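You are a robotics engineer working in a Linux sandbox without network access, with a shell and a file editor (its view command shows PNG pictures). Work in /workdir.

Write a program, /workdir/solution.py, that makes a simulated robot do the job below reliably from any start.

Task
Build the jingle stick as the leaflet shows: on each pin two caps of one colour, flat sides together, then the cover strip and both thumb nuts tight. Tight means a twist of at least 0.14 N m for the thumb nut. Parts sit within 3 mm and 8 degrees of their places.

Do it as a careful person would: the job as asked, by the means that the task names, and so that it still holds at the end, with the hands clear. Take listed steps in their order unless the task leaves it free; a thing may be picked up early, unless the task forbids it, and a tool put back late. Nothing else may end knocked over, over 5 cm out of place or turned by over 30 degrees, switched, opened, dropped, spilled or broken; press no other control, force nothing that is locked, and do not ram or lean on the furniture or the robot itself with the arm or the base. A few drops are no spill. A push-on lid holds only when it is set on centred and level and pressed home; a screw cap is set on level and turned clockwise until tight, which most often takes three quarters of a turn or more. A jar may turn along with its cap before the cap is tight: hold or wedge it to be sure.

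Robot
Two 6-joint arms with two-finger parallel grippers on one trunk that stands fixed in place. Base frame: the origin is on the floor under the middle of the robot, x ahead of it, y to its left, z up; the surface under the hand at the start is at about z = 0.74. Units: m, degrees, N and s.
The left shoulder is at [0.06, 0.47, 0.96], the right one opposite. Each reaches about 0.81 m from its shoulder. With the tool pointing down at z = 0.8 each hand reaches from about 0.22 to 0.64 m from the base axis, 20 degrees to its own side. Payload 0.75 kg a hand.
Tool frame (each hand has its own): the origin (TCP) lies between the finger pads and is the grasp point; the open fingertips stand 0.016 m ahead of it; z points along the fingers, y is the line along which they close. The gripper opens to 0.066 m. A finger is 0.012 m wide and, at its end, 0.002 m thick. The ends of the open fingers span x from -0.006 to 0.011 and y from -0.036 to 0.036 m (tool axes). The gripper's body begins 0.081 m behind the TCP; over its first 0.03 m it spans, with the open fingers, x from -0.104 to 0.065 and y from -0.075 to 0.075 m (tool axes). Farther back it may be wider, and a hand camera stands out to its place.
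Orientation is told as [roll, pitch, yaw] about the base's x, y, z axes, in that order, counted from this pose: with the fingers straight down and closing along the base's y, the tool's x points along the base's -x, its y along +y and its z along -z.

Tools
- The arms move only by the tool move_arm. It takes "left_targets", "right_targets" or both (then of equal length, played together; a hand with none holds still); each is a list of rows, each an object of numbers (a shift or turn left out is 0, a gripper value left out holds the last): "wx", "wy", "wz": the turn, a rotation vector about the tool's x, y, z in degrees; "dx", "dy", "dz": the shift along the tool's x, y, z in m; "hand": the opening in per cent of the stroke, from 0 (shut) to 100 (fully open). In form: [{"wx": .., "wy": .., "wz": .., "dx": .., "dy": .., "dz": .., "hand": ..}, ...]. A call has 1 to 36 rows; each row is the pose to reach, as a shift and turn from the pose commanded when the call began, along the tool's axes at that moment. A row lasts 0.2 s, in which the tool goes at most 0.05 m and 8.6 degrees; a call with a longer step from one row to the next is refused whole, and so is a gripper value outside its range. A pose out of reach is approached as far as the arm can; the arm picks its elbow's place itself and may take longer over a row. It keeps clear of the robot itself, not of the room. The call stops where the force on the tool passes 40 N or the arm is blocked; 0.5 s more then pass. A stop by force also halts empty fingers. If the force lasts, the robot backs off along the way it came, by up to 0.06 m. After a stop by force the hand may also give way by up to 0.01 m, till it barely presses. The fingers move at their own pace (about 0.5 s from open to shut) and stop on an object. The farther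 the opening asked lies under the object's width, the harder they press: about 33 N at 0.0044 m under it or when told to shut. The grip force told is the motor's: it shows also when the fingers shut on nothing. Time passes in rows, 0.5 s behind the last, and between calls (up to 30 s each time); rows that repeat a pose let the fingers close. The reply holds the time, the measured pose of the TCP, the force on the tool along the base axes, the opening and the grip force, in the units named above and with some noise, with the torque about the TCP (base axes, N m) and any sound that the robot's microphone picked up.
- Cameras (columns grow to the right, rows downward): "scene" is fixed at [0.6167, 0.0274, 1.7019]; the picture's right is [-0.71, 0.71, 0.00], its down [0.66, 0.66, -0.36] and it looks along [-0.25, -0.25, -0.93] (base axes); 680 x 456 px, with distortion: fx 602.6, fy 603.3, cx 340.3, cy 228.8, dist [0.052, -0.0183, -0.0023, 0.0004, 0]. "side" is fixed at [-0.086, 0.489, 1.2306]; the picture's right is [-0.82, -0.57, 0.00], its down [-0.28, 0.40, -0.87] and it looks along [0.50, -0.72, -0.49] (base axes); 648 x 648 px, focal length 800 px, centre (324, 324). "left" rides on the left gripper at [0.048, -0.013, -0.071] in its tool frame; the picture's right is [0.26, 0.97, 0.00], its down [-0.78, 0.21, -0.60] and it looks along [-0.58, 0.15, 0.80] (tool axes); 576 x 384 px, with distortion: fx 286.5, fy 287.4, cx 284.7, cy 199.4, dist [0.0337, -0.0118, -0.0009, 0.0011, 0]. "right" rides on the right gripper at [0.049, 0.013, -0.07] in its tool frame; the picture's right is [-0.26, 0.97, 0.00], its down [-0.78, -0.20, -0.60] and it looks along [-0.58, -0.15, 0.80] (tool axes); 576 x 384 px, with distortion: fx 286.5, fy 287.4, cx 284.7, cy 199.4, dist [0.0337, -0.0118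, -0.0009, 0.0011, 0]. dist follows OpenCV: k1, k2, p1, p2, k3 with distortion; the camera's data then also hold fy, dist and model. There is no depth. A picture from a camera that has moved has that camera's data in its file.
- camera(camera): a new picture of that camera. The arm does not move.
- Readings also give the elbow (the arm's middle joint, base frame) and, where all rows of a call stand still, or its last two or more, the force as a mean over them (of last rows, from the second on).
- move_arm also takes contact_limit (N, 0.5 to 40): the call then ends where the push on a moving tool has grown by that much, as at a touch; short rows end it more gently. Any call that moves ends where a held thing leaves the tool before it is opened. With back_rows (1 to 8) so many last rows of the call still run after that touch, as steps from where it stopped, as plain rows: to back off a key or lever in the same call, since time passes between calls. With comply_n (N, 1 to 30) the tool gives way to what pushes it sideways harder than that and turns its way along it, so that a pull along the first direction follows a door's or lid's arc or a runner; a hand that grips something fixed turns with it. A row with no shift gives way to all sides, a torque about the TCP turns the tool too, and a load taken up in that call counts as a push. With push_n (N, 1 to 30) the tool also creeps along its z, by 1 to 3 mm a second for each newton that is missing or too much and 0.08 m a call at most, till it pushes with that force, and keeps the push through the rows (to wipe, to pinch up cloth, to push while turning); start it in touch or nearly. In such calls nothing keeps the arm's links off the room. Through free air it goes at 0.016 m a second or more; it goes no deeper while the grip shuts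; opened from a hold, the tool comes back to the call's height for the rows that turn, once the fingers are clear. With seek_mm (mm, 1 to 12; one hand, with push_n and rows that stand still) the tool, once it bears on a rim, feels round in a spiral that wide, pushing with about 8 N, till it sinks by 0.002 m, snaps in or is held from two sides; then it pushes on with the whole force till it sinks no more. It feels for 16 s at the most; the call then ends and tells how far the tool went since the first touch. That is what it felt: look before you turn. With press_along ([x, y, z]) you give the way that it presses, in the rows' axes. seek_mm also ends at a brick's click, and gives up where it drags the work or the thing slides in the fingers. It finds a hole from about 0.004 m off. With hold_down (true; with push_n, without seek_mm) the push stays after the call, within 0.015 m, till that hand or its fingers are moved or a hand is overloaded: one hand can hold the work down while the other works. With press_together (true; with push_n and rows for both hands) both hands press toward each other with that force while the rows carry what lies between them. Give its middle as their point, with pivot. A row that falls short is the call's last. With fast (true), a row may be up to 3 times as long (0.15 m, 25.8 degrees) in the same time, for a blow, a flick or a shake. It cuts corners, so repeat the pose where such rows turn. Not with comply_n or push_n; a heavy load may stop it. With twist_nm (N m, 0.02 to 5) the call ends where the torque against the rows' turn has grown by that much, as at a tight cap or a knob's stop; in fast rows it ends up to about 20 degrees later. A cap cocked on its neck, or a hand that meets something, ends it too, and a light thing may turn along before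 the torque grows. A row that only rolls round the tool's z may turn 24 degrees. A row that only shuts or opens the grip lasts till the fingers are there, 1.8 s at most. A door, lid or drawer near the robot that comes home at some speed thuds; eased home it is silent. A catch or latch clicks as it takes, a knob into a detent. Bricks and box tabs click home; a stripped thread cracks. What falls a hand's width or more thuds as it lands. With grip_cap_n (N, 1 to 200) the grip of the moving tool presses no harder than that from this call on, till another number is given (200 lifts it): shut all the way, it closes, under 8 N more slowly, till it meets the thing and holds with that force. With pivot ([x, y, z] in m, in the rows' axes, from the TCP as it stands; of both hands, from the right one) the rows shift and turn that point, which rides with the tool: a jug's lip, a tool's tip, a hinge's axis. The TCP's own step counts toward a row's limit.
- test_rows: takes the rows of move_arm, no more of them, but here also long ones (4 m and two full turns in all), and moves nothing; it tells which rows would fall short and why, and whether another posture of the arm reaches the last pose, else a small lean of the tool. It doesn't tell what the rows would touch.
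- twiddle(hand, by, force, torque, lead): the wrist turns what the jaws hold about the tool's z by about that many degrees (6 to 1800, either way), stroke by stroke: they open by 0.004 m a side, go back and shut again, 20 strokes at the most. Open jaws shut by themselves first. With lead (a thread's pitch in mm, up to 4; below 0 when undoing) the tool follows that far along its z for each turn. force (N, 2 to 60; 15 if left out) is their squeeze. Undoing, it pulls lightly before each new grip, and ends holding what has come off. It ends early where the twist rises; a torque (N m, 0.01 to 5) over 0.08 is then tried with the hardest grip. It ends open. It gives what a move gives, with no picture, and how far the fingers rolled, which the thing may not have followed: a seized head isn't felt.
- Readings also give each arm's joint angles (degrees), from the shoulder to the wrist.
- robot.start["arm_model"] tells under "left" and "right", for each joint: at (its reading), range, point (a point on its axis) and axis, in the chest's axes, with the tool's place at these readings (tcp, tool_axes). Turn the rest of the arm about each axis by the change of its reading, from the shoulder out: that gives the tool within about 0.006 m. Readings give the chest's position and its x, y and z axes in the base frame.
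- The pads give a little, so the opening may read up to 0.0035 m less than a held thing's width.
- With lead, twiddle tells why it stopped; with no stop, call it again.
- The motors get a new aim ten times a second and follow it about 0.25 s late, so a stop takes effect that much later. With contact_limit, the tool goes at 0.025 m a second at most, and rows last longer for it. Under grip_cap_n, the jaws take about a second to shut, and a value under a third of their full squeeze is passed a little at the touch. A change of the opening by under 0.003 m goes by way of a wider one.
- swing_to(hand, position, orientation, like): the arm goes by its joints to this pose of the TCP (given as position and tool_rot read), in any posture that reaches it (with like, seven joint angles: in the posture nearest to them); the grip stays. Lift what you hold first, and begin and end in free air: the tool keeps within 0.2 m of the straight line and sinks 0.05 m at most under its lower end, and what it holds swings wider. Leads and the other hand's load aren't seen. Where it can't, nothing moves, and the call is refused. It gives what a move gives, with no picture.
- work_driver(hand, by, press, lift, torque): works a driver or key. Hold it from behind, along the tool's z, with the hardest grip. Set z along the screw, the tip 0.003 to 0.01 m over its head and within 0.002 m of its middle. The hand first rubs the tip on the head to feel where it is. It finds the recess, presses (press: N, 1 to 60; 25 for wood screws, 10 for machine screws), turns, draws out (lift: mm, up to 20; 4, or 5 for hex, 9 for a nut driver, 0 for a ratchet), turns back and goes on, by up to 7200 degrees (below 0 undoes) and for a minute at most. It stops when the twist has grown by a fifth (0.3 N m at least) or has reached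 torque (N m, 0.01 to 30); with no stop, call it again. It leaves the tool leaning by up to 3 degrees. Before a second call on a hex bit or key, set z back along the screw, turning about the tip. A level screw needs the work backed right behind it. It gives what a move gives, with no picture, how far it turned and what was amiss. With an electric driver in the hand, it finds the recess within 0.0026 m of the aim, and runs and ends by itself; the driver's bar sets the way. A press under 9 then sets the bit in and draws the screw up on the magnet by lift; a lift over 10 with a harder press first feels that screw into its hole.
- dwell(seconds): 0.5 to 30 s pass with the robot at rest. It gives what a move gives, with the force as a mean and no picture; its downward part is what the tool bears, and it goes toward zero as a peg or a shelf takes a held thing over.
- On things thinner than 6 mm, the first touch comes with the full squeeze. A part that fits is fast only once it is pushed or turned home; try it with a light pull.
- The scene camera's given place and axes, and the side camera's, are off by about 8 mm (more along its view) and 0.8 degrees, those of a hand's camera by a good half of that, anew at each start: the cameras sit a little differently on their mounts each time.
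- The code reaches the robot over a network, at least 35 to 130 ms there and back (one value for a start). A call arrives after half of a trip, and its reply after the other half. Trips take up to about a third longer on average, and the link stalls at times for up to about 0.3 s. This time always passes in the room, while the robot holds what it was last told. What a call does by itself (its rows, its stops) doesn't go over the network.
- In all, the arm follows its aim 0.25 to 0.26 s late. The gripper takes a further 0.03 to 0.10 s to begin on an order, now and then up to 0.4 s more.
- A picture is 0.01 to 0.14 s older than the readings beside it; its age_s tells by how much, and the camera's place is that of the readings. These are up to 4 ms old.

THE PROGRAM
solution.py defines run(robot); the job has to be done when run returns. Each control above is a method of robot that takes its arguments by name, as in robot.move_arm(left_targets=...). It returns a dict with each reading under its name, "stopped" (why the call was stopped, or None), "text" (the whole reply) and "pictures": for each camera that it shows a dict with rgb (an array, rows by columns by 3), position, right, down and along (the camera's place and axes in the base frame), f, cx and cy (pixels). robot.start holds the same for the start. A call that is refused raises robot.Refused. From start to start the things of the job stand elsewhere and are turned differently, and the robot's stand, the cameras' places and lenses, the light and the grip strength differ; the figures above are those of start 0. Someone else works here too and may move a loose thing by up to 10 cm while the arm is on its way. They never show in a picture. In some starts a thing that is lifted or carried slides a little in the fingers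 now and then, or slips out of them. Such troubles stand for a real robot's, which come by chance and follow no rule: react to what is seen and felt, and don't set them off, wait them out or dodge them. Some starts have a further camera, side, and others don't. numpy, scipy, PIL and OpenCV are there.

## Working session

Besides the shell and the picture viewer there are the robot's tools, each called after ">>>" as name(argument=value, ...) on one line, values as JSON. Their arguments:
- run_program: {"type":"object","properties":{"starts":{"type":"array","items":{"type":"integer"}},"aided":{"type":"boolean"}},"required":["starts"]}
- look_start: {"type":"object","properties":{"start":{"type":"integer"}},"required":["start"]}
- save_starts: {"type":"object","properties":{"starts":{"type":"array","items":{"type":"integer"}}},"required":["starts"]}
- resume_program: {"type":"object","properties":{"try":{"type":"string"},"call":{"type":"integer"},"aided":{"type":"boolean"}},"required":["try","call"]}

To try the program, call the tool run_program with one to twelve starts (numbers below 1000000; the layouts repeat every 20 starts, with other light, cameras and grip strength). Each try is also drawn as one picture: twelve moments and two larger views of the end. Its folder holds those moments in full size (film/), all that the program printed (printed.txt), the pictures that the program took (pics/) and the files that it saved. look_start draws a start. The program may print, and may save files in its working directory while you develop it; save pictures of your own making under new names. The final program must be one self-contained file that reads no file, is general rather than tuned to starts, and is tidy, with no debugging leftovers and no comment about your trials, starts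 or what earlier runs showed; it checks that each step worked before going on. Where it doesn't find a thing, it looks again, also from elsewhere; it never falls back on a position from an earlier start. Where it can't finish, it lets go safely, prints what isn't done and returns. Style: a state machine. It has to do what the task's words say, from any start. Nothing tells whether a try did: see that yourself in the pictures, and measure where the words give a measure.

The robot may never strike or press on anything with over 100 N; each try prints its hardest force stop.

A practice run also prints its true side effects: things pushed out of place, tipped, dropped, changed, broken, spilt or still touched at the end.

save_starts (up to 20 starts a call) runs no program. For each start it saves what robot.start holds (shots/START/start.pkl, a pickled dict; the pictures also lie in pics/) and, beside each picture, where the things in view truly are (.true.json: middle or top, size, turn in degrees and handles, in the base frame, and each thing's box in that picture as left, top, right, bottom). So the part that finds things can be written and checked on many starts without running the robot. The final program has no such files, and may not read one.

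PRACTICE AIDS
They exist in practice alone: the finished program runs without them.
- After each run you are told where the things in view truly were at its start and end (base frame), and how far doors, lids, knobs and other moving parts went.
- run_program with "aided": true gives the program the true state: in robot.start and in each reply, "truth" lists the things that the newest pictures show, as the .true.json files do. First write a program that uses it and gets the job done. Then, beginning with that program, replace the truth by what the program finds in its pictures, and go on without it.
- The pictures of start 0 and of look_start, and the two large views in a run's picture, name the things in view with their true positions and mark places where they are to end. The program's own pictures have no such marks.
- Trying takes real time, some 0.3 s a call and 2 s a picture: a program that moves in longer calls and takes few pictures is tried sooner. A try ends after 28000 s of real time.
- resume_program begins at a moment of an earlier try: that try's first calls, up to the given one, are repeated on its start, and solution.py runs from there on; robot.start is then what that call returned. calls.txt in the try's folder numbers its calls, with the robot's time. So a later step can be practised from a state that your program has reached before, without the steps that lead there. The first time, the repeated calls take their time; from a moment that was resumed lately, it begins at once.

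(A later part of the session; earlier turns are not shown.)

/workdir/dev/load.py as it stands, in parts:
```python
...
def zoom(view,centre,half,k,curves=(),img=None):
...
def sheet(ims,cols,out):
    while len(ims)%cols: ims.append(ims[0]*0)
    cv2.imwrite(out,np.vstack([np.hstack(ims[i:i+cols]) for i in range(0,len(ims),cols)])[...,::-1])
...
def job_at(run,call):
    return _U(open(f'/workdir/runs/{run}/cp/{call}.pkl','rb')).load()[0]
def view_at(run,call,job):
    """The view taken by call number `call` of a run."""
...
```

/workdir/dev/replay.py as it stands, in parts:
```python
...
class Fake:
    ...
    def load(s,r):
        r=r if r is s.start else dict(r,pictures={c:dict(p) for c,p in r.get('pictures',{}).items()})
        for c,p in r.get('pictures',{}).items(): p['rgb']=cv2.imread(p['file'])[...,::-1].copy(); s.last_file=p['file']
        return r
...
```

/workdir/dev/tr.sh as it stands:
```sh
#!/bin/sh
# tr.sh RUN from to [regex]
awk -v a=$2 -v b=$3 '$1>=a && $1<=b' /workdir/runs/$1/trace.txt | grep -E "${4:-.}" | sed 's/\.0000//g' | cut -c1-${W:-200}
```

```bash
cd /workdir; cat runs/025_start0/printed.txt; grep -nE "stroke|twists|wrist friction|holder|SETBACK|== (hold|check_nut)" runs/025_start0/trace.txt | cut -c1-220 | head -90
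```

```text
check_seat: the nut is not where it was
run_down: the thumb nut at the handle does not get tight
run_down: the thumb nut at the handle does not get tight
run_down: the thumb nut at the handle does not get tight
run_down: the thumb nut at the handle does not get tight
Not done: the thumb nut at the handle is not tight
327:414 SETBACK the nut is not where it was
361:446 == hold_paddle nut the thumb nut at the head
363:458 holder 0.0414 33.1
364:460 wrist friction 0.0300
368:468 stroke 0 140.5 0.0500 [-0.90 0.20 0.90] 0.0190
371:476 stroke 1 140.5 0.0800 [0.70 0.20 0.10] 0.0196
374:484 stroke 2 140.5 0.1100 [-1.30 -0.90 -0.30] 0.0198
377:495 stroke 3 140.6 0.0700 [0.40 -1 -0.90] 0.0194
380:506 stroke 4 139.6 0.0400 [-0.30 0.70 0.50] 0.0190
383:517 stroke 5 140.3 0.1000 [1.10 1.90 0.10] 0.0194
386:528 stroke 6 140.5 0.0900 [-0.20 0.90 -0.10] 0.0198
390:539 stroke 7 80.9 -0.3000 [0.70 0.40 1.10] 0.0190
393:554 twists [0 0.09 0.14 0.22 0.28 0.37] 0.0192
394:554 == check_nut nut the thumb nut at the head
399:563 == hold_paddle nut the thumb nut at the handle
401:573 holder 0.0414 32.7
402:575 wrist friction 0.0800
406:586 stroke 0 -140.7 0.0200 [-1.10 2.70 0.10] 0.0192
409:596 stroke 1 -140.4 0.0400 [-1.30 2.70 -0.10] 0.0192
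412:604 stroke 2 -139.9 0.0400 [-0.20 0.20 0.70] 0.0188
415:614 stroke 3 -140.7 0.0200 [-1.10 3.10 0] 0.0194
418:625 stroke 4 -139.1 0.0300 [0 -1.40 0.80] 0.0198
421:635 stroke 5 -140.4 0.0100 [-1.60 2.10 -0.40] 0.0194
424:645 stroke 6 -140.7 0.0400 [1.60 -4.10 0.60] 0.0188
427:656 stroke 7 -140.6 0.0300 [0.80 -3.20 -0.20] 0.0194
430:666 stroke 8 -139.4 0.0700 [0.70 -0.80 -0.80] 0.0198
433:677 stroke 9 -140.3 0.0900 [2.70 -5.70 2] 0.0192
436:706 twists [0 -0.01 0.01 -0.03 -0.01 -0.01 0 0.03 -0.01 -0.06 0.02 0 -0.03 -0.04 0.01 -0.01 0.03 0.03 -0.01 0.05] 0.0190
439:714 stroke 10 -140.3 0.0600 [-0.40 0.70 0.20] 0.0190
442:742 twists [0 -0.01 0.02 0.01 -0.01 -0.04 0.03 -0.01 0.02 -0.01 -0.07 -0.04 -0.02 0.02 0.01 -0.01 -0.04 -0.04 0.01 -0.05] 0.0192
445:751 stroke 11 -140.1 0.0600 [0.60 0.50 -0.70] 0.0190
448:780 twists [0 -0.01 0.02 0.01 -0.03 -0.03 0 -0.02 -0.02 0.03 0 0.03 -0.04 0.01 -0.01 -0.03 0 -0.01 0 0.02] 0.0192
451:788 stroke 12 -140.3 0.0500 [0.10 1.90 -0.10] 0.0192
454:814 twists [0 -0.01 -0.01 -0.05 0.02 -0.01 -0.01 -0.02 -0.04 0.01 -0.03 0.02 0 -0.03 -0.04 0.01 0 -0.04 -0.01 0] 0.0192
457:824 stroke 13 -140.3 0.0800 [0.90 -1.40 -0.60] 0.0192
460:853 twists [0 0.06 -0.03 0 -0.03 0 -0.02 0 0 0 -0.03 0.03 -0.04 0 0 0 -0.01 -0.02 0.03 -0.02] 0.0192
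463:863 stroke 14 -140.2 0.0600 [-2 4.50 -0.20] 0.0192
466:892 twists [0 -0.02 -0.07 -0.01 -0.04 -0.01 0.02 -0.05 0 -0.04 -0.01 0 0.02 -0.02 -0.03 -0.03 -0.01 -0.05 -0.05 -0.03] 0.0192
469:903 stroke 15 -140.1 0.0900 [0.60 -1 1] 0.0190
472:932 twists [0 0.01 0.06 0 -0.04 -0.01 -0.04 0.04 0 0 -0.01 -0.03 0.01 -0.04 -0.02 0 -0.03 -0.01 -0.02 0.02] 0.0194
475:943 stroke 16 -141.3 0.0400 [1.50 -4.20 0.40] 0.0198
476:943 SETBACK the thumb nut at the handle does not get tight
479:947 == hold_paddle nut the thumb nut at the handle
481:955 holder 0.0414 33
482:957 wrist friction 0.0600
486:966 stroke 0 -140.3 0.0400 [-1.60 2.90 -0.80] 0.0198
489:973 stroke 1 -140.3 0.0500 [1.70 -4 0.90] 0.0190
492:984 stroke 2 -140.7 0.0200 [0 0.80 0.40] 0.0192
495:991 stroke 3 -140.3 0 [-0.20 0.80 -0.10] 0.0194
498:997 stroke 4 -140.5 0.0600 [-1.60 4.30 -0.70] 0.0196
501:1008 stroke 5 -140.9 0.1000 [3.10 -6.20 0.80] 0.0192
504:1017 stroke 6 -139.0 0.0100 [3.10 -7.10 0] 0.0190
507:1022 stroke 7 -139.7 0.0600 [-0.90 0.80 -0.90] 0.0196
510:1028 stroke 8 -140.3 0.0800 [-0.30 0.30 0.20] 0.0198
513:1033 stroke 9 -139.6 0.0700 [-0.60 1.90 -0.40] 0.0192
516:1057 twists [0 0.01 -0.02 -0.03 0.02 0.03 -0.01 0.03 0.01 0.01 -0.01 -0.04 -0.03 0.04 -0.01 0.03 0.01 0.05 0 -0.04] 0.0190
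519:1066 stroke 10 -140.2 0 [0.30 -1.10 -0.70] 0.0190
522:1092 twists [0 -0.01 -0.02 0 0.04 0.04 0 -0.01 0.05 0.02 0.03 -0.02 -0.03 0 0.04 0 0.02 0.04 -0.01 0] 0.0192
525:1098 stroke 11 -140.5 0.0300 [-0.80 0.80 -0.10] 0.0190
528:1126 twists [0 0.01 0.03 0 0.01 0.01 0.01 0 0.02 0.02 0.03 0.02 0.04 -0.02 0.02 0 0.01 0.03 -0.02 -0.02] 0.0194
531:1131 stroke 12 -139.6 0.0600 [3.10 -6.90 3.10] 0.0192
534:1155 twists [0 -0.02 0 0.01 0.01 0 0 0.01 0 -0.02 0.03 0.01 0.02 0.03 0.01 0.07 0.01 0.03 -0.01 0] 0.0196
537:1163 stroke 13 -140.9 0.0500 [1.60 -3.20 0.40] 0.0194
540:1192 twists [0 0 0.04 0.03 0 0.01 0.02 -0.01 -0.02 0.02 -0.01 -0.01 0.05 0 0 -0.01 -0.02 0 -0.02 0] 0.0196
543:1198 stroke 14 -140.4 0.0700 [1.30 -1.60 0.30] 0.0196
546:1224 twists [0 0 -0.01 0 -0.02 0.02 0.02 -0.01 0.02 0.02 0.02 -0.01 -0.01 0.01 -0.02 -0.01 -0.02 0.03 0.03 -0.01] 0.0198
549:1233 stroke 15 -140.6 0.0600 [1.20 -4.70 -0.90] 0.0198
552:1257 twists [0 0.05 0.02 0 0.01 0 -0.01 -0.01 0 -0.03 0.02 0.01 -0.01 0.04 0 0.05 0.02 -0.03 0.01 -0.02] 0.0198
555:1266 stroke 16 -140.1 0.0600 [2.70 -3.90 1.40] 0.0198
556:1266 SETBACK the thumb nut at the handle does not get tight
559:1270 == hold_paddle nut the thumb nut at the handle
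561:1278 holder 0.0414 33.4
562:1280 wrist friction 0.0400
566:1290 stroke 0 -140.4 0.0300 [0.20 -0.50 1.40] 0.0192
569:1296 stroke 1 -140.8 0.0300 [1.90 -5.30 0.60] 0.0190
572:1303 stroke 2 -140.6 0.0300 [1.50 0.10 -0.20] 0.0192
575:1310 stroke 3 -140.4 0.0700 [0.10 -0.80 -0.70] 0.0198
578:1316 stroke 4 -140.3 0.0600 [0.50 -1.90 -0.70] 0.0190
581:1324 stroke 5 -139.9 0.0200 [2.60 -4.90 -0.30] 0.0192
584:1333 stroke 6 -140.6 0.0500 [1.70 -5.80 0.30] 0.0198
587:1341 stroke 7 -140.3 0.0200 [2.90 -6.20 -0.60] 0.0198
590:1348 stroke 8 -140.6 0.0100 [-1.70 5.20 0.60] 0.0192
593:1359 stroke 9 -140.4 0.0600 [-1.30 1.40 0.20] 0.0190
596:1388 twists [0 0.03 0.04 0.01 0.05 0.04 0.03 0.01 0.04 -0.04 0 -0.01 -0.02 -0.02 0.04 0.03 0.03 0.02 0 0] 0.0194
599:1396 stroke 10 -140.3 0.0400 [-0.70 1.60 0.20] 0.0192
602:1424 twists [0 0.03 0.03 0 0.06 0.06 0.06 0.02 0.02 0.02 0.02 0.01 0.02 0 0.05 0.04 0.04 -0.01 0.03 0] 0.0194
605:1435 stroke 11 -140.0 0.0500 [-2.10 3.50 -0.40] 0.0192
608:1464 twists [0 0.04 0.03 0.05 0.04 0.03 0.08 0.03 0.07 0.04 0.01 0.03 0.01 0.08 0.04 0.06 0.03 0 0.04 0.06] 0.0196
611:1475 stroke 12 -140.0 0.0500 [-3.10 7.10 -0.30] 0.0196
614:1504 twists [0 0.06 0.03 0.01 0.07 0.05 -0.02 0.04 0.03 -0.02 -0.05 0.04 0.03 0.03 0.02 0 0 0.03 0.02 0] 0.0196
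```

```bash
cd /workdir; dev/tr.sh 025_start0 330 460 | cut -c1-190; dev/tr.sh 025_start0 460 720 "^[0-9]+ nut " ; ls runs/025_start0 runs/025_start0/film; tail -30 runs/025_start0/*.txt | tail -5
```

```text
334 == search nut the thumb nut at the handle
337 found nut [0.3434 -0.0051 0.7548] [-0.72 -0.69 -0.01] -111.9 1
337 == choose nut the thumb nut at the handle
337 == fetch nut the thumb nut at the handle
337 == pick nut the thumb nut at the handle
338 grip left 43.9 -34 9.01 [0.4227 -0.0498 0.7538]
340 measure nut [0.3423 -0.0065 0.7546] moved [-1.17 -1.34 -0.16] 0 lean 86.5 [37 0] [42 0] [0.23 0.70]
342 measure nut [0.3419 -0.0072 0.7593] moved [-0.34 -0.70 4.68] 0 lean 89.7 [33 0] [42 0] [0.07 0.07]
346 grasp miss [0.82 -0.78 0.69] [0.30 -1.30 0.80]
347 width 0.0198 33.1
349 costs 128.2 121.0
349 in hand [1.26 -0.02 11.0] slid [-0.59 -0.02 0.02] [0.80 1.55 -0.30] [26 0] [33 0] 0.0198 33.1
349 == set_down nut the thumb nut at the handle
351 costs 90.7 118.0
351 in hand [1.08 0.39 10.9] slid [-0.18 0.40 -0.04] [-0.74 -0.93 0.30] [27 0] [31 0] 0.0198 33.1
356 == search nut the thumb nut at the handle
359 found nut [0.4260 -0.0514 0.7536] [-0.40 -0.92 0.06] 86.1 0.8333
359 == choose nut the thumb nut at the handle
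359 == fetch nut the thumb nut at the handle
359 == pick nut the thumb nut at the handle
359 grip right 66.6 34 8.43 [0.4227 -0.0498 0.7538]
361 measure nut [0.4258 -0.0484 0.7546] moved [-0.17 3.05 1.01] 0 lean 1.78 [42 7] [42 16] [0.99 1.73]
361 == choose nut the thumb nut at the handle
361 == fetch nut the thumb nut at the handle
361 == pick nut the thumb nut at the handle
361 grip right 45 8 0.7019 None
363 measure nut [0.4250 -0.0518 0.7564] moved [-0.84 -3.44 1.79] 0 lean 88.7 [42 0] [42 0] [1.30 0.95]
363 == choose nut the thumb nut at the handle
363 == fetch nut the thumb nut at the handle
363 == pick nut the thumb nut at the handle
364 grip left 74.9 -34 10.3 [0.4227 -0.0498 0.7538]
366 measure nut [0.4244 -0.0527 0.7575] moved [-0.61 -0.85 1.15] 0 lean 85.0 [31 0] [42 0] [0.22 0.71]
368 measure nut [0.4241 -0.0530 0.7595] moved [-0.29 -0.39 2.04] 0 lean 89.1 [38 0] [42 0] [0.09 0.04]
374 grasp miss [-0.62 0.08 0.31] [0.80 0.40 -1.80]
375 width 0.0198 33.7
377 costs 136.8 110.0
377 in hand [2.26 0.99 11.8] slid [-0.29 0.99 -0.09] [-1.64 -1.93 2.76] [26 0] [30 0] 0.0196 32.9
377 == set_down nut the thumb nut at the handle
379 costs 150.1 120.7
379 in hand [0.59 0.16 16.4] slid [-1.67 -0.83 4.59] [2.49 1.92 -3.46] [29 0] [34 0] 0.0196 33.2
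385 == search nut the thumb nut at the handle
388 found nut [0.4184 -0.0417 0.7496] [-0.00 -0.00 1] 0 0.98
388 == choose nut the thumb nut at the handle
388 == fetch nut the thumb nut at the handle
388 == pick nut the thumb nut at the handle
388 grip right 45 8 0.7028 None
390 measure nut [0.4185 -0.0418 0.7506] moved [0.11 -0.13 0.95] 0 lean 0.6404 [42 16] [42 16] [1.26 0.94]
392 measure nut [0.4172 -0.0427 0.7532] moved [-1.30 -0.91 2.69] 0 lean 1.42 [42 16] [42 16] [0.39 0.27]
396 grasp miss [0.37 -0.59 0.10] [-2 -1 0.80]
397 width 0.0196 33
399 costs 75.8 75.2
399 in hand [2.00 -0.02 13.3] slid [0.08 -0.02 0.05] [0.56 0.24 -0.02] [30 16] [33 16] 0.0196 33.5
399 == place nut the thumb nut at the handle
401 costs 80.9 73.0
401 in hand [2.07 0.03 13.3] slid [0.07 0.06 -0.04] [0.02 -1.00 -0.00] [30 14] [32 16] 0.0196 32.8
401 measure paddle [0.2704 -0.1349 0.7490] moved [-0.30 0.73 1.03] -0.0449 lean 0.0060 [8 6 0 0 0 0 18 0] [8 7 0 0 0 0 18 0] [0.51 5.60]
407 thread False [0.82 0.13 -0.72] [-1.20 -2.70 4.30]
408 costs 72.9 73.0
408 in hand [2.07 0.01 13.3] slid [-0.01 -0.03 0.03] [0.20 -0.19 -0.01] [30 15] [33 16] 0.0196 33.7
409 down miss [0.60 2.40 1.77] [-0.20 1 2.70]
411 == check_seat nut the thumb nut at the handle
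414 measure paddle [0.2710 -0.1362 0.7492] moved [0.57 -1.35 0.15] 0.2963 lean 0.0158 [10 50 0 0 0 0 12 0] [11 50 0 0 0 0 15 0] [0.13 0.32]
414 measure nut [0.2729 -0.0216 0.7951] moved [1.38 6.57 -0.87] 0 lean 0.8074 [32 3] [42 16] [0.07 0.11]
414 SETBACK the nut is not where it was
414 == recover nut the thumb nut at the handle
414 == choose nut the thumb nut at the handle
414 == fetch nut the thumb nut at the handle
414 == search nut the thumb nut at the handle
416 found nut [0.2734 -0.0218 0.7945] [0.41 0.90 -0.17] 92.8 0.7759
416 == choose nut the thumb nut at the handle
416 == fetch nut the thumb nut at the handle
416 == pick nut the thumb nut at the handle
416 grip right 65.7 28 7.11 [0.3437 -0.1309 0.7538]
418 measure nut [0.2740 -0.0205 0.7935] moved [0.57 1.28 -1.00] 0 lean 36.0 [37 0] [42 0] [1.12 1.87]
418 == choose nut the thumb nut at the handle
418 == fetch nut the thumb nut at the handle
418 == pick nut the thumb nut at the handle
418 grip right 72.7 -8 1.41 None
420 measure nut [0.2735 -0.0209 0.7930] moved [-0.45 -0.33 -0.56] 0 lean 34.6 [42 14] [42 16] [0.53 1.02]
422 measure nut [0.2732 -0.0215 0.7945] moved [-0.31 -0.61 1.56] 0 lean 33.7 [42 16] [42 16] [0.11 0.16]
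428 grasp miss [-0.54 -0.33 0.62] [0.70 0.10 -1.80]
429 width 0.0198 32.8
431 costs 54.4 54.0
431 in hand [2.12 -0.17 11.0] slid [0.22 -0.17 -0.29] [-0.92 1.34 0.11] [30 16] [33 16] 0.0198 32.8
431 == place nut the thumb nut at the handle
433 costs 82.4 81.3
433 in hand [2.28 -0.02 11.2] slid [0.16 0.15 0.27] [0.13 -0.97 -0.01] [29 14] [33 16] 0.0198 33.7
433 measure paddle [0.2692 -0.1376 0.7490] moved [-1.80 -1.42 -0.14] -0.6300 lean 0.0092 [2 12 0 0 0 0 14 0] [3 13 0 0 0 0 14 0] [0.56 5.51]
439 thread False [0.41 1.17 -1.70] [-0.60 -0.50 1]
440 costs 70.0 76.5
440 in hand [2.19 -0.05 11.4] slid [-0.09 -0.03 0.14] [0.19 -0.24 -0.02] [29 15] [32 16] 0.0198 33.1
441 down miss [-0.27 1.86 0.26] [0.20 -1.60 1.90]
443 == check_seat nut the thumb nut at the handle
446 measure paddle [0.2708 -0.1359 0.7487] moved [1.62 1.74 -0.27] 0.4708 lean 0.0084 [52 49 0 0 0 0 60 0] [53 50 0 0 0 0 70 0] [0.14 0.33]
446 measure nut [0.2713 -0.0277 0.7899] moved [-0.37 0.19 -5.61] 0 lean 1.08 [42 16] [42 16] [0.06 0.06]
446 seated [0.19 0.37 -5.61] 0
446 == choose nut the thumb nut at the handle
446 == hold_paddle nut the thumb nut at the head
449 measure paddle [0.2704 -0.1381 0.7485] moved [-0.40 -2.25 -0.24] -0.0903 lean 0.2434 [109 0 0 0 0 0 76 42 42] [116 0 0 0 0 0 83 42 42] [0.04 0.42]
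458 holder 0.0414 33.1
460 wrist friction 0.0300
460 == run_down nut the thumb nut at the head
463 nut [0.2690 -0.2436 0.7953] [41 16] [42 16]
465 nut [0.2690 -0.2435 0.7957] [42 12] [42 16]
471 nut [0.2688 -0.2435 0.7949] [42 16] [42 16]
479 nut [0.2693 -0.2431 0.7945] [42 16] [42 16]
487 nut [0.2693 -0.2432 0.7940] [42 16] [42 16]
498 nut [0.2696 -0.2435 0.7934] [41 16] [42 16]
509 nut [0.2695 -0.2436 0.7928] [42 15] [42 16]
520 nut [0.2701 -0.2437 0.7922] [42 15] [42 16]
531 nut [0.2698 -0.2436 0.7916] [42 15] [42 16]
542 nut [0.2689 -0.2429 0.7912] [42 15] [42 16]
563 nut home [-108.1 0.31 42.1] 0
578 nut [0.2702 -0.0299 0.7946] [38 16] [42 16]
580 nut [0.2706 -0.0302 0.7945] [40 13] [42 16]
589 nut [0.2705 -0.0299 0.7941] [41 9] [42 16]
599 nut [0.2721 -0.0296 0.7937] [40 9] [42 16]
607 nut [0.2735 -0.0295 0.7934] [37 10] [42 16]
617 nut [0.2736 -0.0289 0.7932] [42 9] [42 16]
628 nut [0.2738 -0.0290 0.7927] [42 15] [42 16]
638 nut [0.2732 -0.0285 0.7925] [40 11] [42 16]
648 nut [0.2729 -0.0278 0.7921] [42 13] [42 16]
659 nut [0.2728 -0.0279 0.7921] [41 8] [42 16]
669 nut [0.2722 -0.0275 0.7920] [42 10] [42 16]
680 nut [0.2722 -0.0269 0.7920] [42 12] [42 16]
709 nut [0.2707 -0.0273 0.7919] [41 14] [42 16]
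717 nut [0.2710 -0.0266 0.7917] [41 13] [42 16]
runs/025_start0:
calls.txt
cp
film
film.png
log.pkl
pics
printed.txt
resume.txt
solution.py
trace.txt

runs/025_start0/film:
00_0s.png
01_79s.png
02_155s.png
03_302s.png
04_464s.png
05_802s.png
06_989s.png
07_1355s.png
08_1667s.png
09_2278s.png
10_2659s.png
11_3010s.pngtail: option used in invalid context -- 3
```

View /workdir/runs/025_start0/film.png

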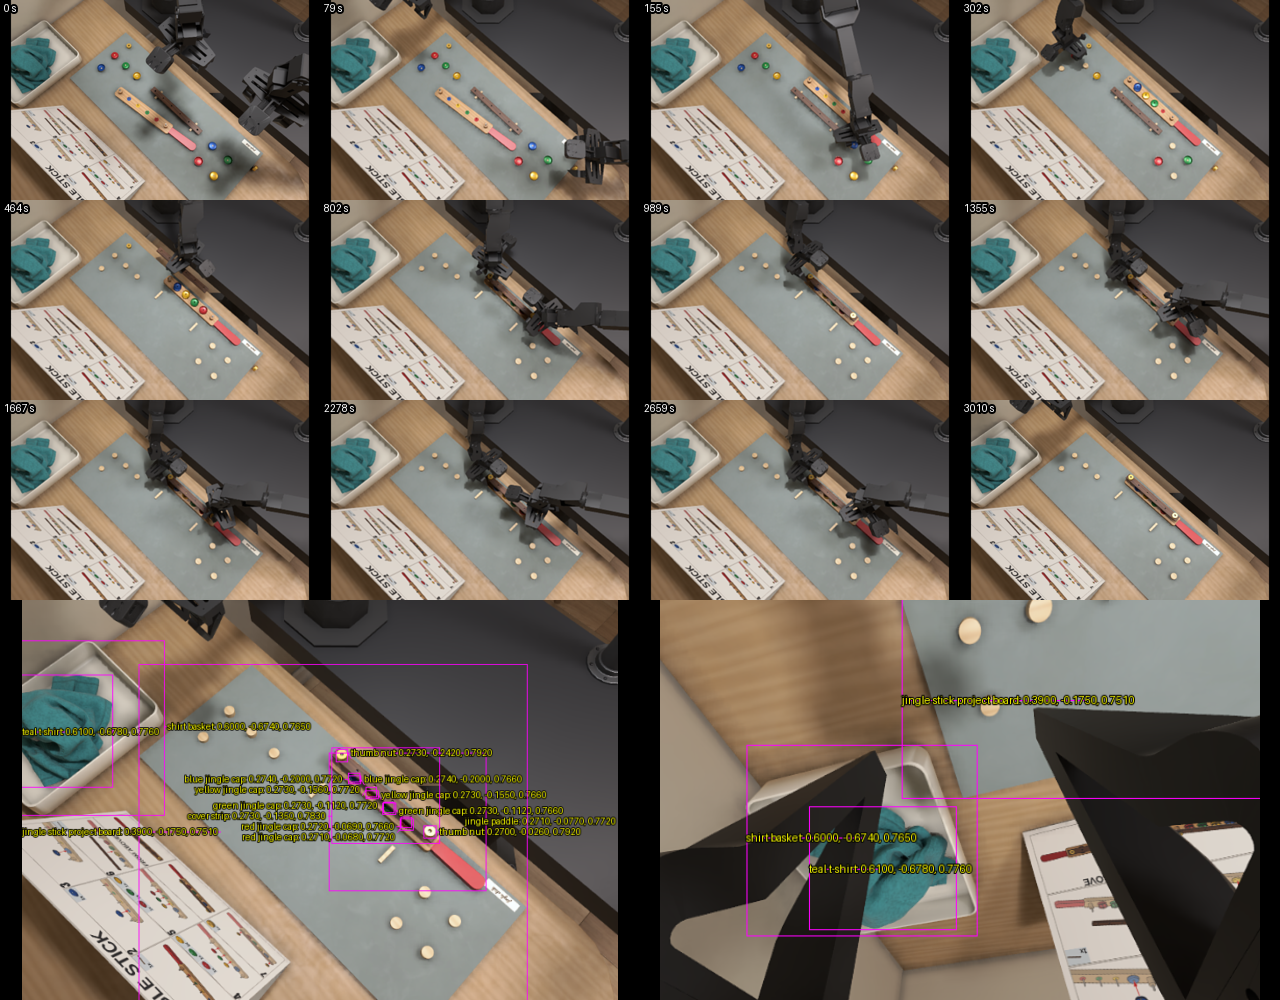

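```bash
cd /workdir; cat dev/pics.py; cat dev/load.py; cat runs/025_start0/resume.txt | head -40; ls runs/025_start0/pics | sed -n 100,190p | tr '\n' ' '
```

```text
"""usage: pics.py RUN cols scale call call ... -> v/a.png (raw pictures taken by those calls)"""
import sys; sys.path.insert(0,'/workdir/dev')
from replay import *
run,cols,s=sys.argv[1],int(sys.argv[2]),float(sys.argv[3])
f=Fake('/workdir/runs/'+run); base=eval(open(f'/workdir/runs/{run}/resume.txt').read()); base=base[1] if base else 0
ims=[]; crop=None
for c in sys.argv[4:]:
    if c.startswith('crop='): crop=list(map(int,c[5:].split(','))); continue
    i=int(c)-base-1
    while f.log[i][0]!='camera': i-=1
    p=list(f.log[i][2]['pictures'].values())[0]; im=cv2.imread(p['file'])
    im=cv2.resize(im,(576,384))
    if crop: im=im[crop[1]:crop[3],crop[0]:crop[2]]
    im=cv2.resize(im,None,fx=s,fy=s,interpolation=cv2.INTER_CUBIC if s>1 else cv2.INTER_AREA)
    cv2.putText(im,str(i+base+1),(3,14),0,.5,(0,255,255),1); ims.append(im)
while len(ims)%cols: ims.append(ims[0]*0)
cv2.imwrite('/workdir/v/a.png',np.vstack([np.hstack(ims[i:i+cols]) for i in range(0,len(ims),cols)]))
import sys,json; sys.path.insert(0,'/workdir/dev')
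from replay import *
G=lib(); globals().update(G)
def survey(run):
    """All hand views of a run, calibrated."""
    f=Fake(run); arms={s:Arm(f,s) for s in SIDES}; views=[]
    for n,k,r in f.log:
        if n=='camera':
            if k['camera'] in SIDES:
                r=f.load(r); a=arms[k['camera']]; v=View(r['pictures'][a.side],a.cast,a); v.raw=r['pictures'][a.side]['rgb']; v.file=f.last_file; views.append(v)
        elif 'refused' not in r:
            for a in arms.values(): a.take(r)
    return f,arms,views
def zoom(view,centre,half,k,curves=(),img=None):
    c=view.pixels(np.array(centre)); h=int(half*view.scale(np.array(centre))); n=k
    s=n/(2*h+1); xs,ys=np.meshgrid((np.arange(n)+.5)/s-h-.5+c[0],(np.arange(n)+.5)/s-h-.5+c[1])
    im=cv2.remap(view.raw if img is None else img,xs.astype(np.float32),ys.astype(np.float32),cv2.INTER_CUBIC)
    for pts in curves:
        uv=(view.pixels(pts)-c+h+.5)*s-.5
        for p in uv:
            if np.abs(p).max()<1e4: cv2.circle(im,tuple(np.round(p*16).astype(int)),10,(255,0,255),-1,cv2.LINE_AA,4)
    return im
def ring(c,r,n=24):
    a=np.arange(n)*2*np.pi/n; return np.array(c)+r*np.stack([np.cos(a),np.sin(a),0*a],1)
def sheet(ims,cols,out):
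    while len(ims)%cols: ims.append(ims[0]*0)
    cv2.imwrite(out,np.vstack([np.hstack(ims[i:i+cols]) for i in range(0,len(ims),cols)])[...,::-1])
import pickle as _pk
class _U(_pk.Unpickler):
    def persistent_load(s,k): return None if k=='robot' else G[k]
G['checkpoint']=lambda *a:None
def job_at(run,call):
    return _U(open(f'/workdir/runs/{run}/cp/{call}.pkl','rb')).load()[0]
def view_at(run,call,job):
    """The view taken by call number `call` of a run."""
    f=Fake('/workdir/runs/'+run); base=eval(open(f'/workdir/runs/{run}/resume.txt').read()); base=base[1] if base else 0
    arms={a.side:a for a in job.arms}
    for n,k,r in f.log[:call-base]:
        if n!='camera' and 'refused' not in r:
            for a in job.arms: a.take(r)
    n,k,r=f.log[call-base-1]; assert n=='camera',n
    r=f.load(r); a=arms[k['camera']]; v=View(r['pictures'][a.side],a.cast,a); v.raw=r['pictures'][a.side]['rgb']; v.file=f.last_file
    return v
def overlay(view,fits=(),s=2,gain=1.0,frame=None):
    im=cv2.resize(np.clip(view.raw*gain,0,255).astype(np.uint8),None,fx=s,fy=s,interpolation=cv2.INTER_CUBIC)
    cs,_=cv2.findContours(cv2.resize((view.free>0.5).astype(np.uint8),None,fx=s,fy=s,interpolation=0),cv2.RETR_LIST,cv2.CHAIN_APPROX_NONE)
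    cv2.drawContours(im,cs,-1,(0,255,255),1)
    for F in fits:
        e=F.sightings[-1]; uv=view.pixels(((frame@F.pose) if frame else F.pose).at(e['points']))
        for p,ok,sh,m,n in zip(uv,e['found'],e['shown'],e['miss'],e['noise']):
            if sh: cv2.circle(im,tuple(np.round(((p+.5)*s-.5)*16).astype(int)),18,(0,255,0) if ok and abs(m)<2.5*n else (255,0,255),-1,cv2.LINE_AA,4)
    return im
def save(im,f='/workdir/v/a.png'): cv2.imwrite(f,im[...,::-1])
None1089_left.png 1095_left.json 1095_left.png 1100_left.json 1100_left.png 110_right.json 110_right.png 1124_left.json 1124_left.png 1133_left.json 1133_left.png 114_right.json 114_right.png 1159_left.json 1159_left.png 1166_left.json 1166_left.png 117_right.json 117_right.png 1194_left.json 1194_left.png 1199_left.json 1199_left.png 119_right.json 119_right.png 121_right.json 121_right.png 1223_left.json 1223_left.png 1231_left.json 1231_left.png 1261_left.json 1261_left.png 1267_left.json 1267_left.png 128_right.json 128_right.png 1293_left.json 1293_left.png 1302_left.json 1302_left.png 130_right.json 130_right.png 1326_left.json 1326_left.png 1340_right.json 1340_right.png 1350_left.json 1350_left.png 1352_left.json 1352_left.png 1360_left.json 1360_left.png 1366_left.json 1366_left.png 1373_left.json 1373_left.png 1380_left.json 1380_left.png 1387_left.json 1387_left.png 138_right.json 138_right.png 1395_left.json 1395_left.png 1404_left.json 1404_left.png 1412_left.json 1412_left.png 1419_left.json 1419_left.png 1430_left.json 1430_left.png 143_right.json 143_right.png 145_right.json 145_right.png 1460_left.json 1460_left.png 1468_left.json 1468_left.png 1496_left.json 1496_left.png 149_left.json 149_left.png 1507_left.json 1507_left.png 151_left.json 151_left.png 1536_left.json 1536_left.png 
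```

```bash
cd /workdir; cat > /tmp/a.py <<'E'
import sys; sys.path.insert(0,'/workdir/dev')
from load import *
run='025_start0'
job=job_at(run,446)
ims=[]
for c,p in [(340,[.3423,-.0065,.757]),(342,[.3419,-.0072,.7593]),(368,[.4241,-.053,.7595]),(390,[.4172,-.0427,.7532]),(392,[.4172,-.0427,.7532]),(422,[.2732,-.0215,.7945]),(444,[.2713,-.0277,.791]),(446,[.2713,-.0277,.791]),(463,[.269,-.2436,.7953]),(465,[.269,-.2436,.7953]),(578,[.2702,-.0299,.792]),(580,[.2702,-.0299,.792])]:
    try:
        v=view_at(run,c,job); ims.append(zoom(v,p,.02,320))
    except Exception as e: print(c,e)
sheet(ims,4,'/workdir/v/a.png')
E
python3 /tmp/a.py
```

```text
(no output)
```

View /workdir/v/a.png

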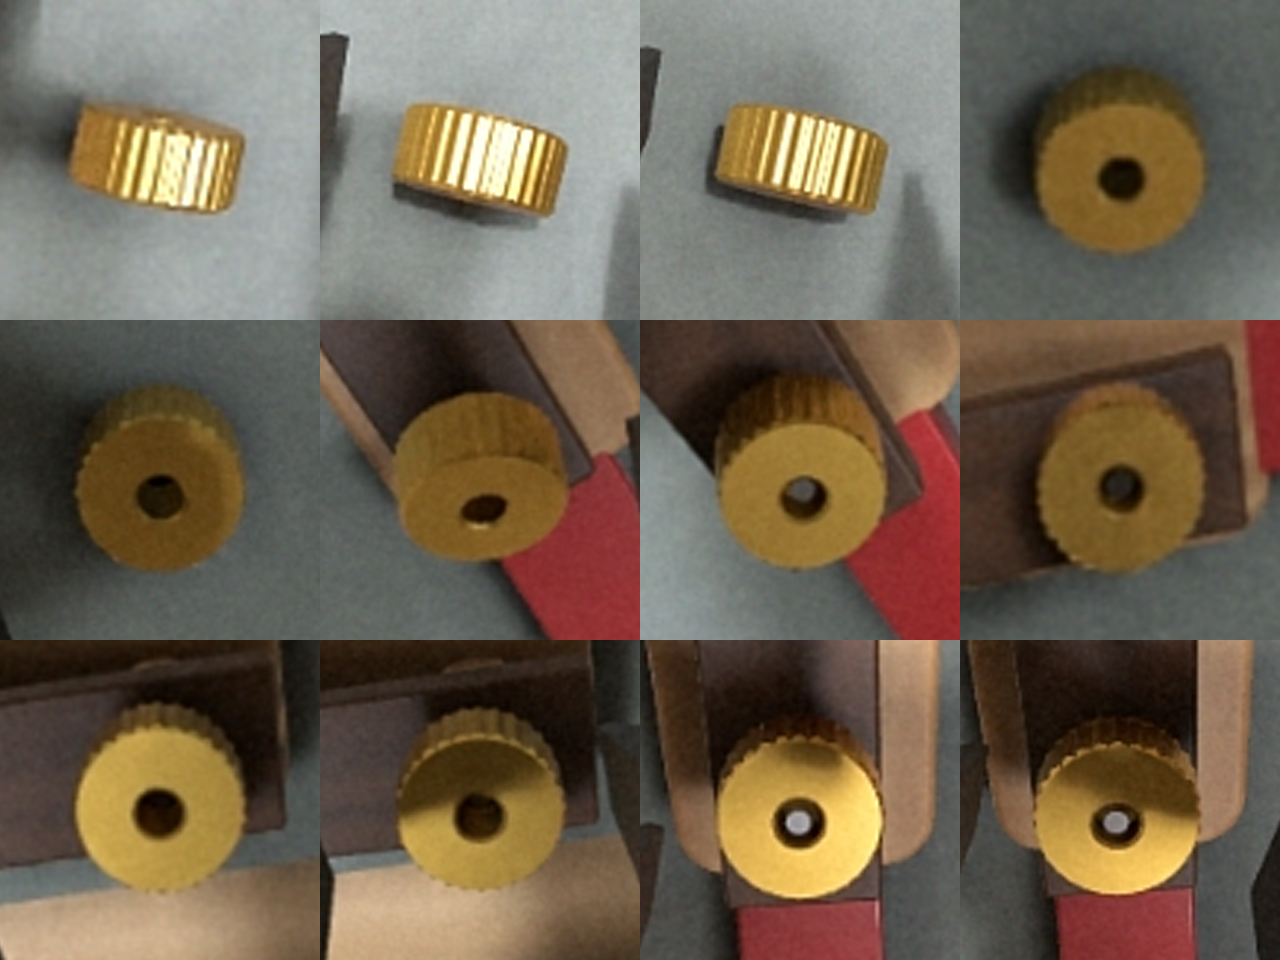

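```bash
cd /workdir; ls shots/0 shots/0/pics; python3 - <<'E'
import json,glob
for s in range(20):
    seen=set()
    for f in glob.glob(f'shots/{s}/pics/*.true.json'):
        d=json.load(open(f))
        d=d if isinstance(d,list) else d.get('things',d)
        for t in d:
            if 'nut' in str(t.get('name','')):
                k=json.dumps({a:b for a,b in t.items() if a not in('box','name')})
                if k not in seen: seen.add(k); print(s,k[:230])
E
cat dev/build.sh dev/rec.py
```

```text
shots/0:
pics
start.pkl

shots/0/pics:
000_left.json
000_left.png
000_left.true.json
000_right.json
000_right.png
000_right.true.json
000_scene.json
000_scene.png
000_scene.true.json
000_side.json
000_side.png
000_side.true.json
0 {"centre": [0.301, 0.194, 0.75], "size": [0.021, 0.02, 0.01], "yaw": 177.0, "tilt": 90, "foot_top_z": [0.74, 0.76]}
0 {"centre": [0.279, -0.475, 0.754], "size": [0.021, 0.02, 0.01], "yaw": 6.0, "tilt": 0, "foot_top_z": [0.749, 0.758]}
1 {"centre": [0.507, -0.069, 0.754], "size": [0.021, 0.02, 0.01], "yaw": 84.0, "tilt": 0, "foot_top_z": [0.749, 0.758]}
1 {"centre": [0.488, -0.318, 0.754], "size": [0.021, 0.02, 0.01], "yaw": -164.0, "tilt": 0, "foot_top_z": [0.749, 0.758]}
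2 {"centre": [0.495, 0.02, 0.754], "size": [0.021, 0.02, 0.01], "yaw": -5.0, "tilt": 0, "foot_top_z": [0.749, 0.758]}
2 {"centre": [0.291, -0.433, 0.754], "size": [0.021, 0.02, 0.01], "yaw": -142.0, "tilt": 0, "foot_top_z": [0.749, 0.758]}
3 {"centre": [0.462, 0.089, 0.754], "size": [0.021, 0.02, 0.01], "yaw": -59.0, "tilt": 0, "foot_top_z": [0.749, 0.758]}
3 {"centre": [0.291, -0.411, 0.745], "size": [0.021, 0.02, 0.01], "yaw": 123.0, "tilt": 0, "foot_top_z": [0.74, 0.749]}
4 {"centre": [0.349, -0.125, 0.754], "size": [0.021, 0.02, 0.01], "yaw": 132.0, "tilt": 0, "foot_top_z": [0.749, 0.758]}
4 {"centre": [0.494, -0.519, 0.754], "size": [0.021, 0.02, 0.01], "yaw": 64.0, "tilt": 0, "foot_top_z": [0.749, 0.758]}
5 {"centre": [0.543, -0.032, 0.754], "size": [0.021, 0.02, 0.01], "yaw": 90.0, "tilt": 0, "foot_top_z": [0.749, 0.758]}
5 {"centre": [0.468, -0.518, 0.754], "size": [0.021, 0.02, 0.01], "yaw": 114.0, "tilt": 0, "foot_top_z": [0.749, 0.758]}
6 {"centre": [0.293, -0.014, 0.754], "size": [0.021, 0.02, 0.01], "yaw": -25.0, "tilt": 0, "foot_top_z": [0.749, 0.758]}
6 {"centre": [0.29, -0.189, 0.754], "size": [0.021, 0.02, 0.01], "yaw": 52.0, "tilt": 0, "foot_top_z": [0.749, 0.758]}
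7 {"centre": [0.482, 0.008, 0.754], "size": [0.021, 0.02, 0.01], "yaw": -112.0, "tilt": 0, "foot_top_z": [0.749, 0.758]}
7 {"centre": [0.361, -0.525, 0.754], "size": [0.021, 0.02, 0.01], "yaw": 124.0, "tilt": 0, "foot_top_z": [0.749, 0.758]}
8 {"centre": [0.324, 0.292, 0.75], "size": [0.021, 0.02, 0.01], "yaw": -56.0, "tilt": 37, "foot_top_z": [0.738, 0.762]}
8 {"centre": [0.32, -0.165, 0.754], "size": [0.021, 0.02, 0.01], "yaw": 4.0, "tilt": 0, "foot_top_z": [0.749, 0.758]}
9 {"centre": [0.534, 0.251, 0.754], "size": [0.021, 0.02, 0.01], "yaw": -43.0, "tilt": 0, "foot_top_z": [0.749, 0.758]}
9 {"centre": [0.283, -0.161, 0.754], "size": [0.021, 0.02, 0.01], "yaw": -130.0, "tilt": 0, "foot_top_z": [0.749, 0.758]}
10 {"centre": [0.267, -0.137, 0.754], "size": [0.021, 0.02, 0.01], "yaw": 77.0, "tilt": 0, "foot_top_z": [0.749, 0.758]}
10 {"centre": [0.521, -0.237, 0.754], "size": [0.021, 0.02, 0.01], "yaw": -106.0, "tilt": 0, "foot_top_z": [0.749, 0.758]}
11 {"centre": [0.269, 0.038, 0.754], "size": [0.021, 0.02, 0.01], "yaw": 75.0, "tilt": 0, "foot_top_z": [0.749, 0.758]}
11 {"centre": [0.569, -0.467, 0.745], "size": [0.021, 0.02, 0.01], "yaw": 149.0, "tilt": 0, "foot_top_z": [0.74, 0.749]}
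12 {"centre": [0.53, -0.157, 0.754], "size": [0.021, 0.02, 0.01], "yaw": 92.0, "tilt": 0, "foot_top_z": [0.749, 0.758]}
12 {"centre": [0.408, -0.563, 0.745], "size": [0.021, 0.02, 0.01], "yaw": 33.0, "tilt": 0, "foot_top_z": [0.74, 0.749]}
13 {"centre": [0.565, 0.329, 0.745], "size": [0.021, 0.02, 0.01], "yaw": -110.0, "tilt": 0, "foot_top_z": [0.74, 0.749]}
13 {"centre": [0.376, -0.254, 0.754], "size": [0.021, 0.02, 0.01], "yaw": -33.0, "tilt": 0, "foot_top_z": [0.749, 0.758]}
14 {"centre": [0.516, 0.089, 0.754], "size": [0.021, 0.02, 0.01], "yaw": -47.0, "tilt": 0, "foot_top_z": [0.749, 0.758]}
14 {"centre": [0.486, -0.195, 0.754], "size": [0.021, 0.02, 0.01], "yaw": -5.0, "tilt": 0, "foot_top_z": [0.749, 0.758]}
15 {"centre": [0.468, 0.067, 0.754], "size": [0.021, 0.02, 0.01], "yaw": 115.0, "tilt": 0, "foot_top_z": [0.749, 0.758]}
15 {"centre": [0.455, -0.259, 0.754], "size": [0.021, 0.02, 0.01], "yaw": -134.0, "tilt": 0, "foot_top_z": [0.749, 0.758]}
16 {"centre": [0.406, -0.185, 0.754], "size": [0.021, 0.02, 0.01], "yaw": -116.0, "tilt": 0, "foot_top_z": [0.749, 0.758]}
16 {"centre": [0.304, -0.184, 0.754], "size": [0.021, 0.02, 0.01], "yaw": 154.0, "tilt": 0, "foot_top_z": [0.749, 0.758]}
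17 {"centre": [0.456, 0.065, 0.754], "size": [0.021, 0.02, 0.01], "yaw": -119.0, "tilt": 0, "foot_top_z": [0.749, 0.758]}
17 {"centre": [0.263, -0.143, 0.754], "size": [0.021, 0.02, 0.01], "yaw": -46.0, "tilt": 0, "foot_top_z": [0.749, 0.758]}
18 {"centre": [0.333, 0.349, 0.745], "size": [0.021, 0.02, 0.01], "yaw": 60.0, "tilt": 0, "foot_top_z": [0.74, 0.749]}
18 {"centre": [0.465, -0.176, 0.754], "size": [0.021, 0.02, 0.01], "yaw": 32.0, "tilt": 0, "foot_top_z": [0.749, 0.758]}
19 {"centre": [0.287, 0.161, 0.754], "size": [0.021, 0.02, 0.01], "yaw": -155.0, "tilt": 0, "foot_top_z": [0.749, 0.758]}
19 {"centre": [0.504, -0.18, 0.754], "size": [0.021, 0.02, 0.01], "yaw": 38.0, "tilt": 0, "foot_top_z": [0.749, 0.758]}
#!/bin/sh
# usage: dev/build.sh [RUN CALL [STATE] [extra.py]] -> dev build with recorder (and resume)
cd /workdir
cat src/*.py $4 dev/rec.py > solution.py
[ -n "$1" ] && sed -i "s/^_RESUME = None/_RESUME = ('$1', $2, '$3')/" solution.py
python3 -m py_compile solution.py && echo built


# ---- dev recorder
import pickle as _pickle, time as _time, traceback as _tb, os as _os, sys as _sys
_real_run = run
_RESUME = None
class _Rec:
    def __init__(s, robot):
        s._r = robot; s.start = robot.start; s.Refused = robot.Refused; s.log = []
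    def __getattr__(s, name):
        def call(**k):
            try:
                r = getattr(s._r, name)(**k)
            except s.Refused as e:
                s.log.append((name, k, {'refused': str(e)})); raise
            c = dict(r); c['pictures'] = {n: {a: b for a, b in p.items() if a != 'rgb'} for n, p in r.get('pictures', {}).items()}
            s.log.append((name, k, c))
            if r.get('stopped'): note('STOPPED', name, r['stopped'])
            return r
        return call
class _P(_pickle.Pickler):
    def persistent_id(s, o):
        if isinstance(o, type) and globals().get(o.__name__) is o and o.__module__ == Pose.__module__: return o.__name__
        if o is _REC[0]: return 'robot'
class _U(_pickle.Unpickler):
    def persistent_load(s, k): return _REC[0] if k == 'robot' else globals()[k]
def _ROOT(r):
    b = eval(open('/workdir/runs/%s/resume.txt' % r).read())
    return _ROOT(b[0]) if b else r
_REC = [None]; _BASE = [0]
def checkpoint(job, state):
    if not hasattr(_REC[0], '_r'): return
    _os.makedirs('cp', exist_ok=True)
    _P(open('cp/%d.pkl' % (len(_REC[0].log) + _BASE[0]), 'wb')).dump((job, state))
def run(robot):
    rec = _REC[0] = _Rec(robot)
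    try:
        if _RESUME:
            _BASE[0] = _RESUME[1]
            job, state = _U(open('/workdir/runs/%s/cp/%d.pkl' % _RESUME[:2], 'rb')).load()
            job.setbacks = []
            for a in job.arms: a.chain = Chain(_pickle.load(open('/workdir/runs/%s/log.pkl' % _ROOT(_RESUME[0]), 'rb'))[0], a.side)
            job.run(getattr(job, _RESUME[2] or state))
        else:
            _real_run(rec)
    finally:
        st = dict(robot.start); st['pictures'] = {n: {a: b for a, b in p.items() if a != 'rgb'} for n, p in st.get('pictures', {}).items()}
        _pickle.dump((st, rec.log), open('log.pkl', 'wb'))
        open('resume.txt', 'w').write(repr(_RESUME))
        open('trace.txt', 'w').write('\n'.join(_TRACE) + '\n')
_TRACE = []
def _fmt(x):
    if isinstance(x, np.ndarray): return '[' + ' '.join(_fmt(float(v)) for v in x.ravel()) + ']'
    if isinstance(x, float): return ('%.4f' if abs(x) < 1 and _fmt.fine else '%.2f' if abs(x) < 10 else '%.1f') % x if x != int(x) else '%d' % x
    return str(x)
def note(*a):
    out = []
    for x in a:
        _fmt.fine = isinstance(x, (float, np.ndarray)) and np.abs(x).max() < 0.9 and (np.ndim(x) == 0 or 0.7 < np.ravel(x)[-1] and np.size(x) == 3)
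        out.append(_fmt(x))
    n = getattr(_REC[0], 'i', None) if not hasattr(_REC[0], '_r') else len(_REC[0].log)
    _TRACE.append('%d ' % ((n or 0) + _BASE[0]) + ' '.join(out))
```

```bash
cd /workdir; cp solution.py dev/solution_025.py; cat > solution.py <<'E'
def run(robot):
    for t in robot.camera(camera="scene").get("truth", []):
        if "nut" in str(t): print(t)
E
for r in 025_start6 025_start8 025_start2; do echo $r; cat runs/$r/printed.txt; done; dev/tr.sh 025_start6 0 100
```

```text
025_start6
pick: a place is out of reach
pick: a place is out of reach
pick: a place is out of reach
pick: a place is out of reach
Not done: the upper blue cap is not in place; the lower yellow cap is not in place; the lower green cap is not in place; the lower red cap is not in place; the upper yellow cap is not in place; the upper green cap is not in place; the upper red cap is not in place; the cover strip is not in place; the thumb nut at the head is not in place; the thumb nut at the handle is not in place
025_start8
place: the nut can't be brought to its place as it is held
pick: the nut is not where it was
The jingle stick is built.
025_start2
check_seat: the lower green cap does not sit right
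pick: the fingers did not close on the green cap
pick: the nut is not where it was
check_seat: the thumb nut at the handle does not sit right
check_seat: the thumb nut at the handle does not sit right
The jingle stick is built.
0 == survey None None
53 calibration {'left': (70, 0.29), 'right': (82, 0.21)}
53 found paddle [0.5151 0.0879 0.7490] [-0.00 0.00 1.00] -91.3 0.7467
53 found blue cap [0.3610 0.0407 0.7598] [-0.00 -0.00 1] -0 0.99
53 found blue cap [0.4471 -0.4710 0.7624] [0.00 -0.00 -1] 180 1
53 found yellow cap [0.4345 0.1129 0.7595] [0.00 -0.00 1] 0 1
53 found yellow cap [0.3695 -0.3488 0.7612] [0.00 -0.00 -1] -180 1
53 found green cap [0.3592 0.1112 0.7585] [0.00 0.00 -1] 180 1
53 found green cap [0.3710 -0.4134 0.7622] [0.00 0.00 1] 0 0.98
53 found red cap [0.4362 0.0428 0.7584] [-0.00 -0.00 -1] -180 0.99
53 found red cap [0.3727 -0.4773 0.7630] [-0.00 -0.00 1] -0 1
53 found strip [0.3598 -0.1441 0.7571] [-0.00 0.00 1] -88.7 0.96
53 found nut [0.2929 -0.1863 0.7535] [0.00 -0.00 1] -0 0.91
53 found nut [0.2938 -0.0116 0.7532] [-0.00 -0.00 1] -0 0.5862
53 == choose None None
53 == pick paddle None
53 grip left -91.3 34 4.94 [0.4978 0.0083 0.7490]
55 measure paddle [0.5148 0.0881 0.7490] moved [-0.25 0.23 0.03] -0.0977 lean 0.0674 [68 46 0 4 19 19] [68 50 0 5 20 20] [0.04 0.33]
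57 measure paddle [0.5145 0.0883 0.7490] moved [-0.29 0.19 -0.03] -0.0545 lean 0.1087 [38 42 0 0 19 19] [55 42 0 0 20 20] [0.03 0.15]
60 grasp miss [0.40 -0.00 0.48] [4.90 -1.40 -0.90]
61 width 0.0414 32.9
63 costs 655.1 654.7
63 in hand [35.2 0.02 -1.32] slid [-0.17 0.02 0.35] [0.71 -0.32 -0.06] [38 12 0 6 19 12] [57 24 0 7 20 20] 0.0414 33.1
63 == set_down paddle None
65 costs 530.6 530.8
65 in hand [35.1 -0.13 -0.91] slid [-0.09 -0.15 0.42] [0.44 -0.15 -0.38] [56 12 0 3 18 12] [57 24 0 7 20 20] 0.0414 32.5
69 == search paddle None
71 found paddle [0.4984 0.0085 0.7493] [0.00 0.00 1] -88.2 0.97
71 == choose paddle None
71 == fetch paddle the lower blue cap
71 == pick blue cap the lower blue cap
71 grip left -60.0 16 1.42 None
73 measure blue cap [0.3612 0.0405 0.7593] moved [0.20 -0.17 -0.54] 0 lean 0.92 [65 20] [65 20] [0.75 1.08]
75 measure blue cap [0.3609 0.0409 0.7600] moved [-0.3471 0.4045 0.7093] 0 lean 1.14 [65 20] [65 20] [0.26 0.37]
80 grasp miss [-0.97 -0.44 -0.07] [2.60 -4.40 -1.40]
81 width 0.0312 33
83 costs 88.0 86.1
83 in hand [2.15 0.14 9.27] slid [-0.61 0.14 -0.21] [0.93 -1.11 -0.07] [51 20] [56 20] 0.0312 32.9
83 == place blue cap the lower blue cap
85 costs 112.0 118.7
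85 in hand [2.15 0.14 9.28] slid [0.01 -0.00 0.02] [0.18 -0.09 -0.01] [48 20] [56 20] 0.0312 32.4
85 measure paddle [0.4980 0.0084 0.7485] moved [-0.45 -0.08 -0.78] -0.0270 lean 0.0954 [38 0 10 0 0 0] [38 0 10 0 0 0] [0.13 0.05]
88 thread True [-1.09 -0.95 -4.99] [1.10 -0.60 -0.90]
89 costs 101.0 100.5
89 in hand [2.21 0.10 9.16] slid [0.06 -0.04 -0.12] [0.13 0.11 -0.01] [51 18] [56 20] 0.0312 33.1
90 down miss [-0.27 0.31 1.51] [-4.30 4.90 0.20]
92 == check_seat blue cap the lower blue cap
95 measure paddle [0.4977 0.0085 0.7478] moved [-0.24 0.07 -0.72] -0.0946 lean 0.3180 [59 0 0 15 0 0] [61 0 0 20 0 0] [0.06 0.05]
95 measure blue cap [0.4965 0.0746 0.7630] moved [0.68 0.15 -0.82] 0 lean 2.43 [65 9] [65 20] [0.08 0.05]
95 seated [-0.13 0.68 -0.82] 0
95 == choose blue cap the lower blue cap
95 == fetch blue cap the upper blue cap
95 == pick blue cap the upper blue cap
96 grip right 15.0 34 4.40 None
96 SETBACK a place is out of reach
96 == recover blue cap the upper blue cap
96 == choose blue cap the upper blue cap
96 == fetch blue cap the upper blue cap
96 == pick blue cap the upper blue cap
96 grip right 15.0 34 4.40 None
96 SETBACK a place is out of reach
96 == recover blue cap the upper blue cap
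96 == choose blue cap the upper blue cap
96 == fetch blue cap the upper blue cap
96 == pick blue cap the upper blue cap
96 grip right 15.0 34 4.40 None
96 SETBACK a place is out of reach
96 == recover blue cap the upper blue cap
96 == choose blue cap the upper blue cap
96 == fetch blue cap the upper blue cap
96 == pick blue cap the upper blue cap
96 grip right 15.0 34 4.40 None
96 SETBACK a place is out of reach
96 == finish blue cap the upper blue cap
```

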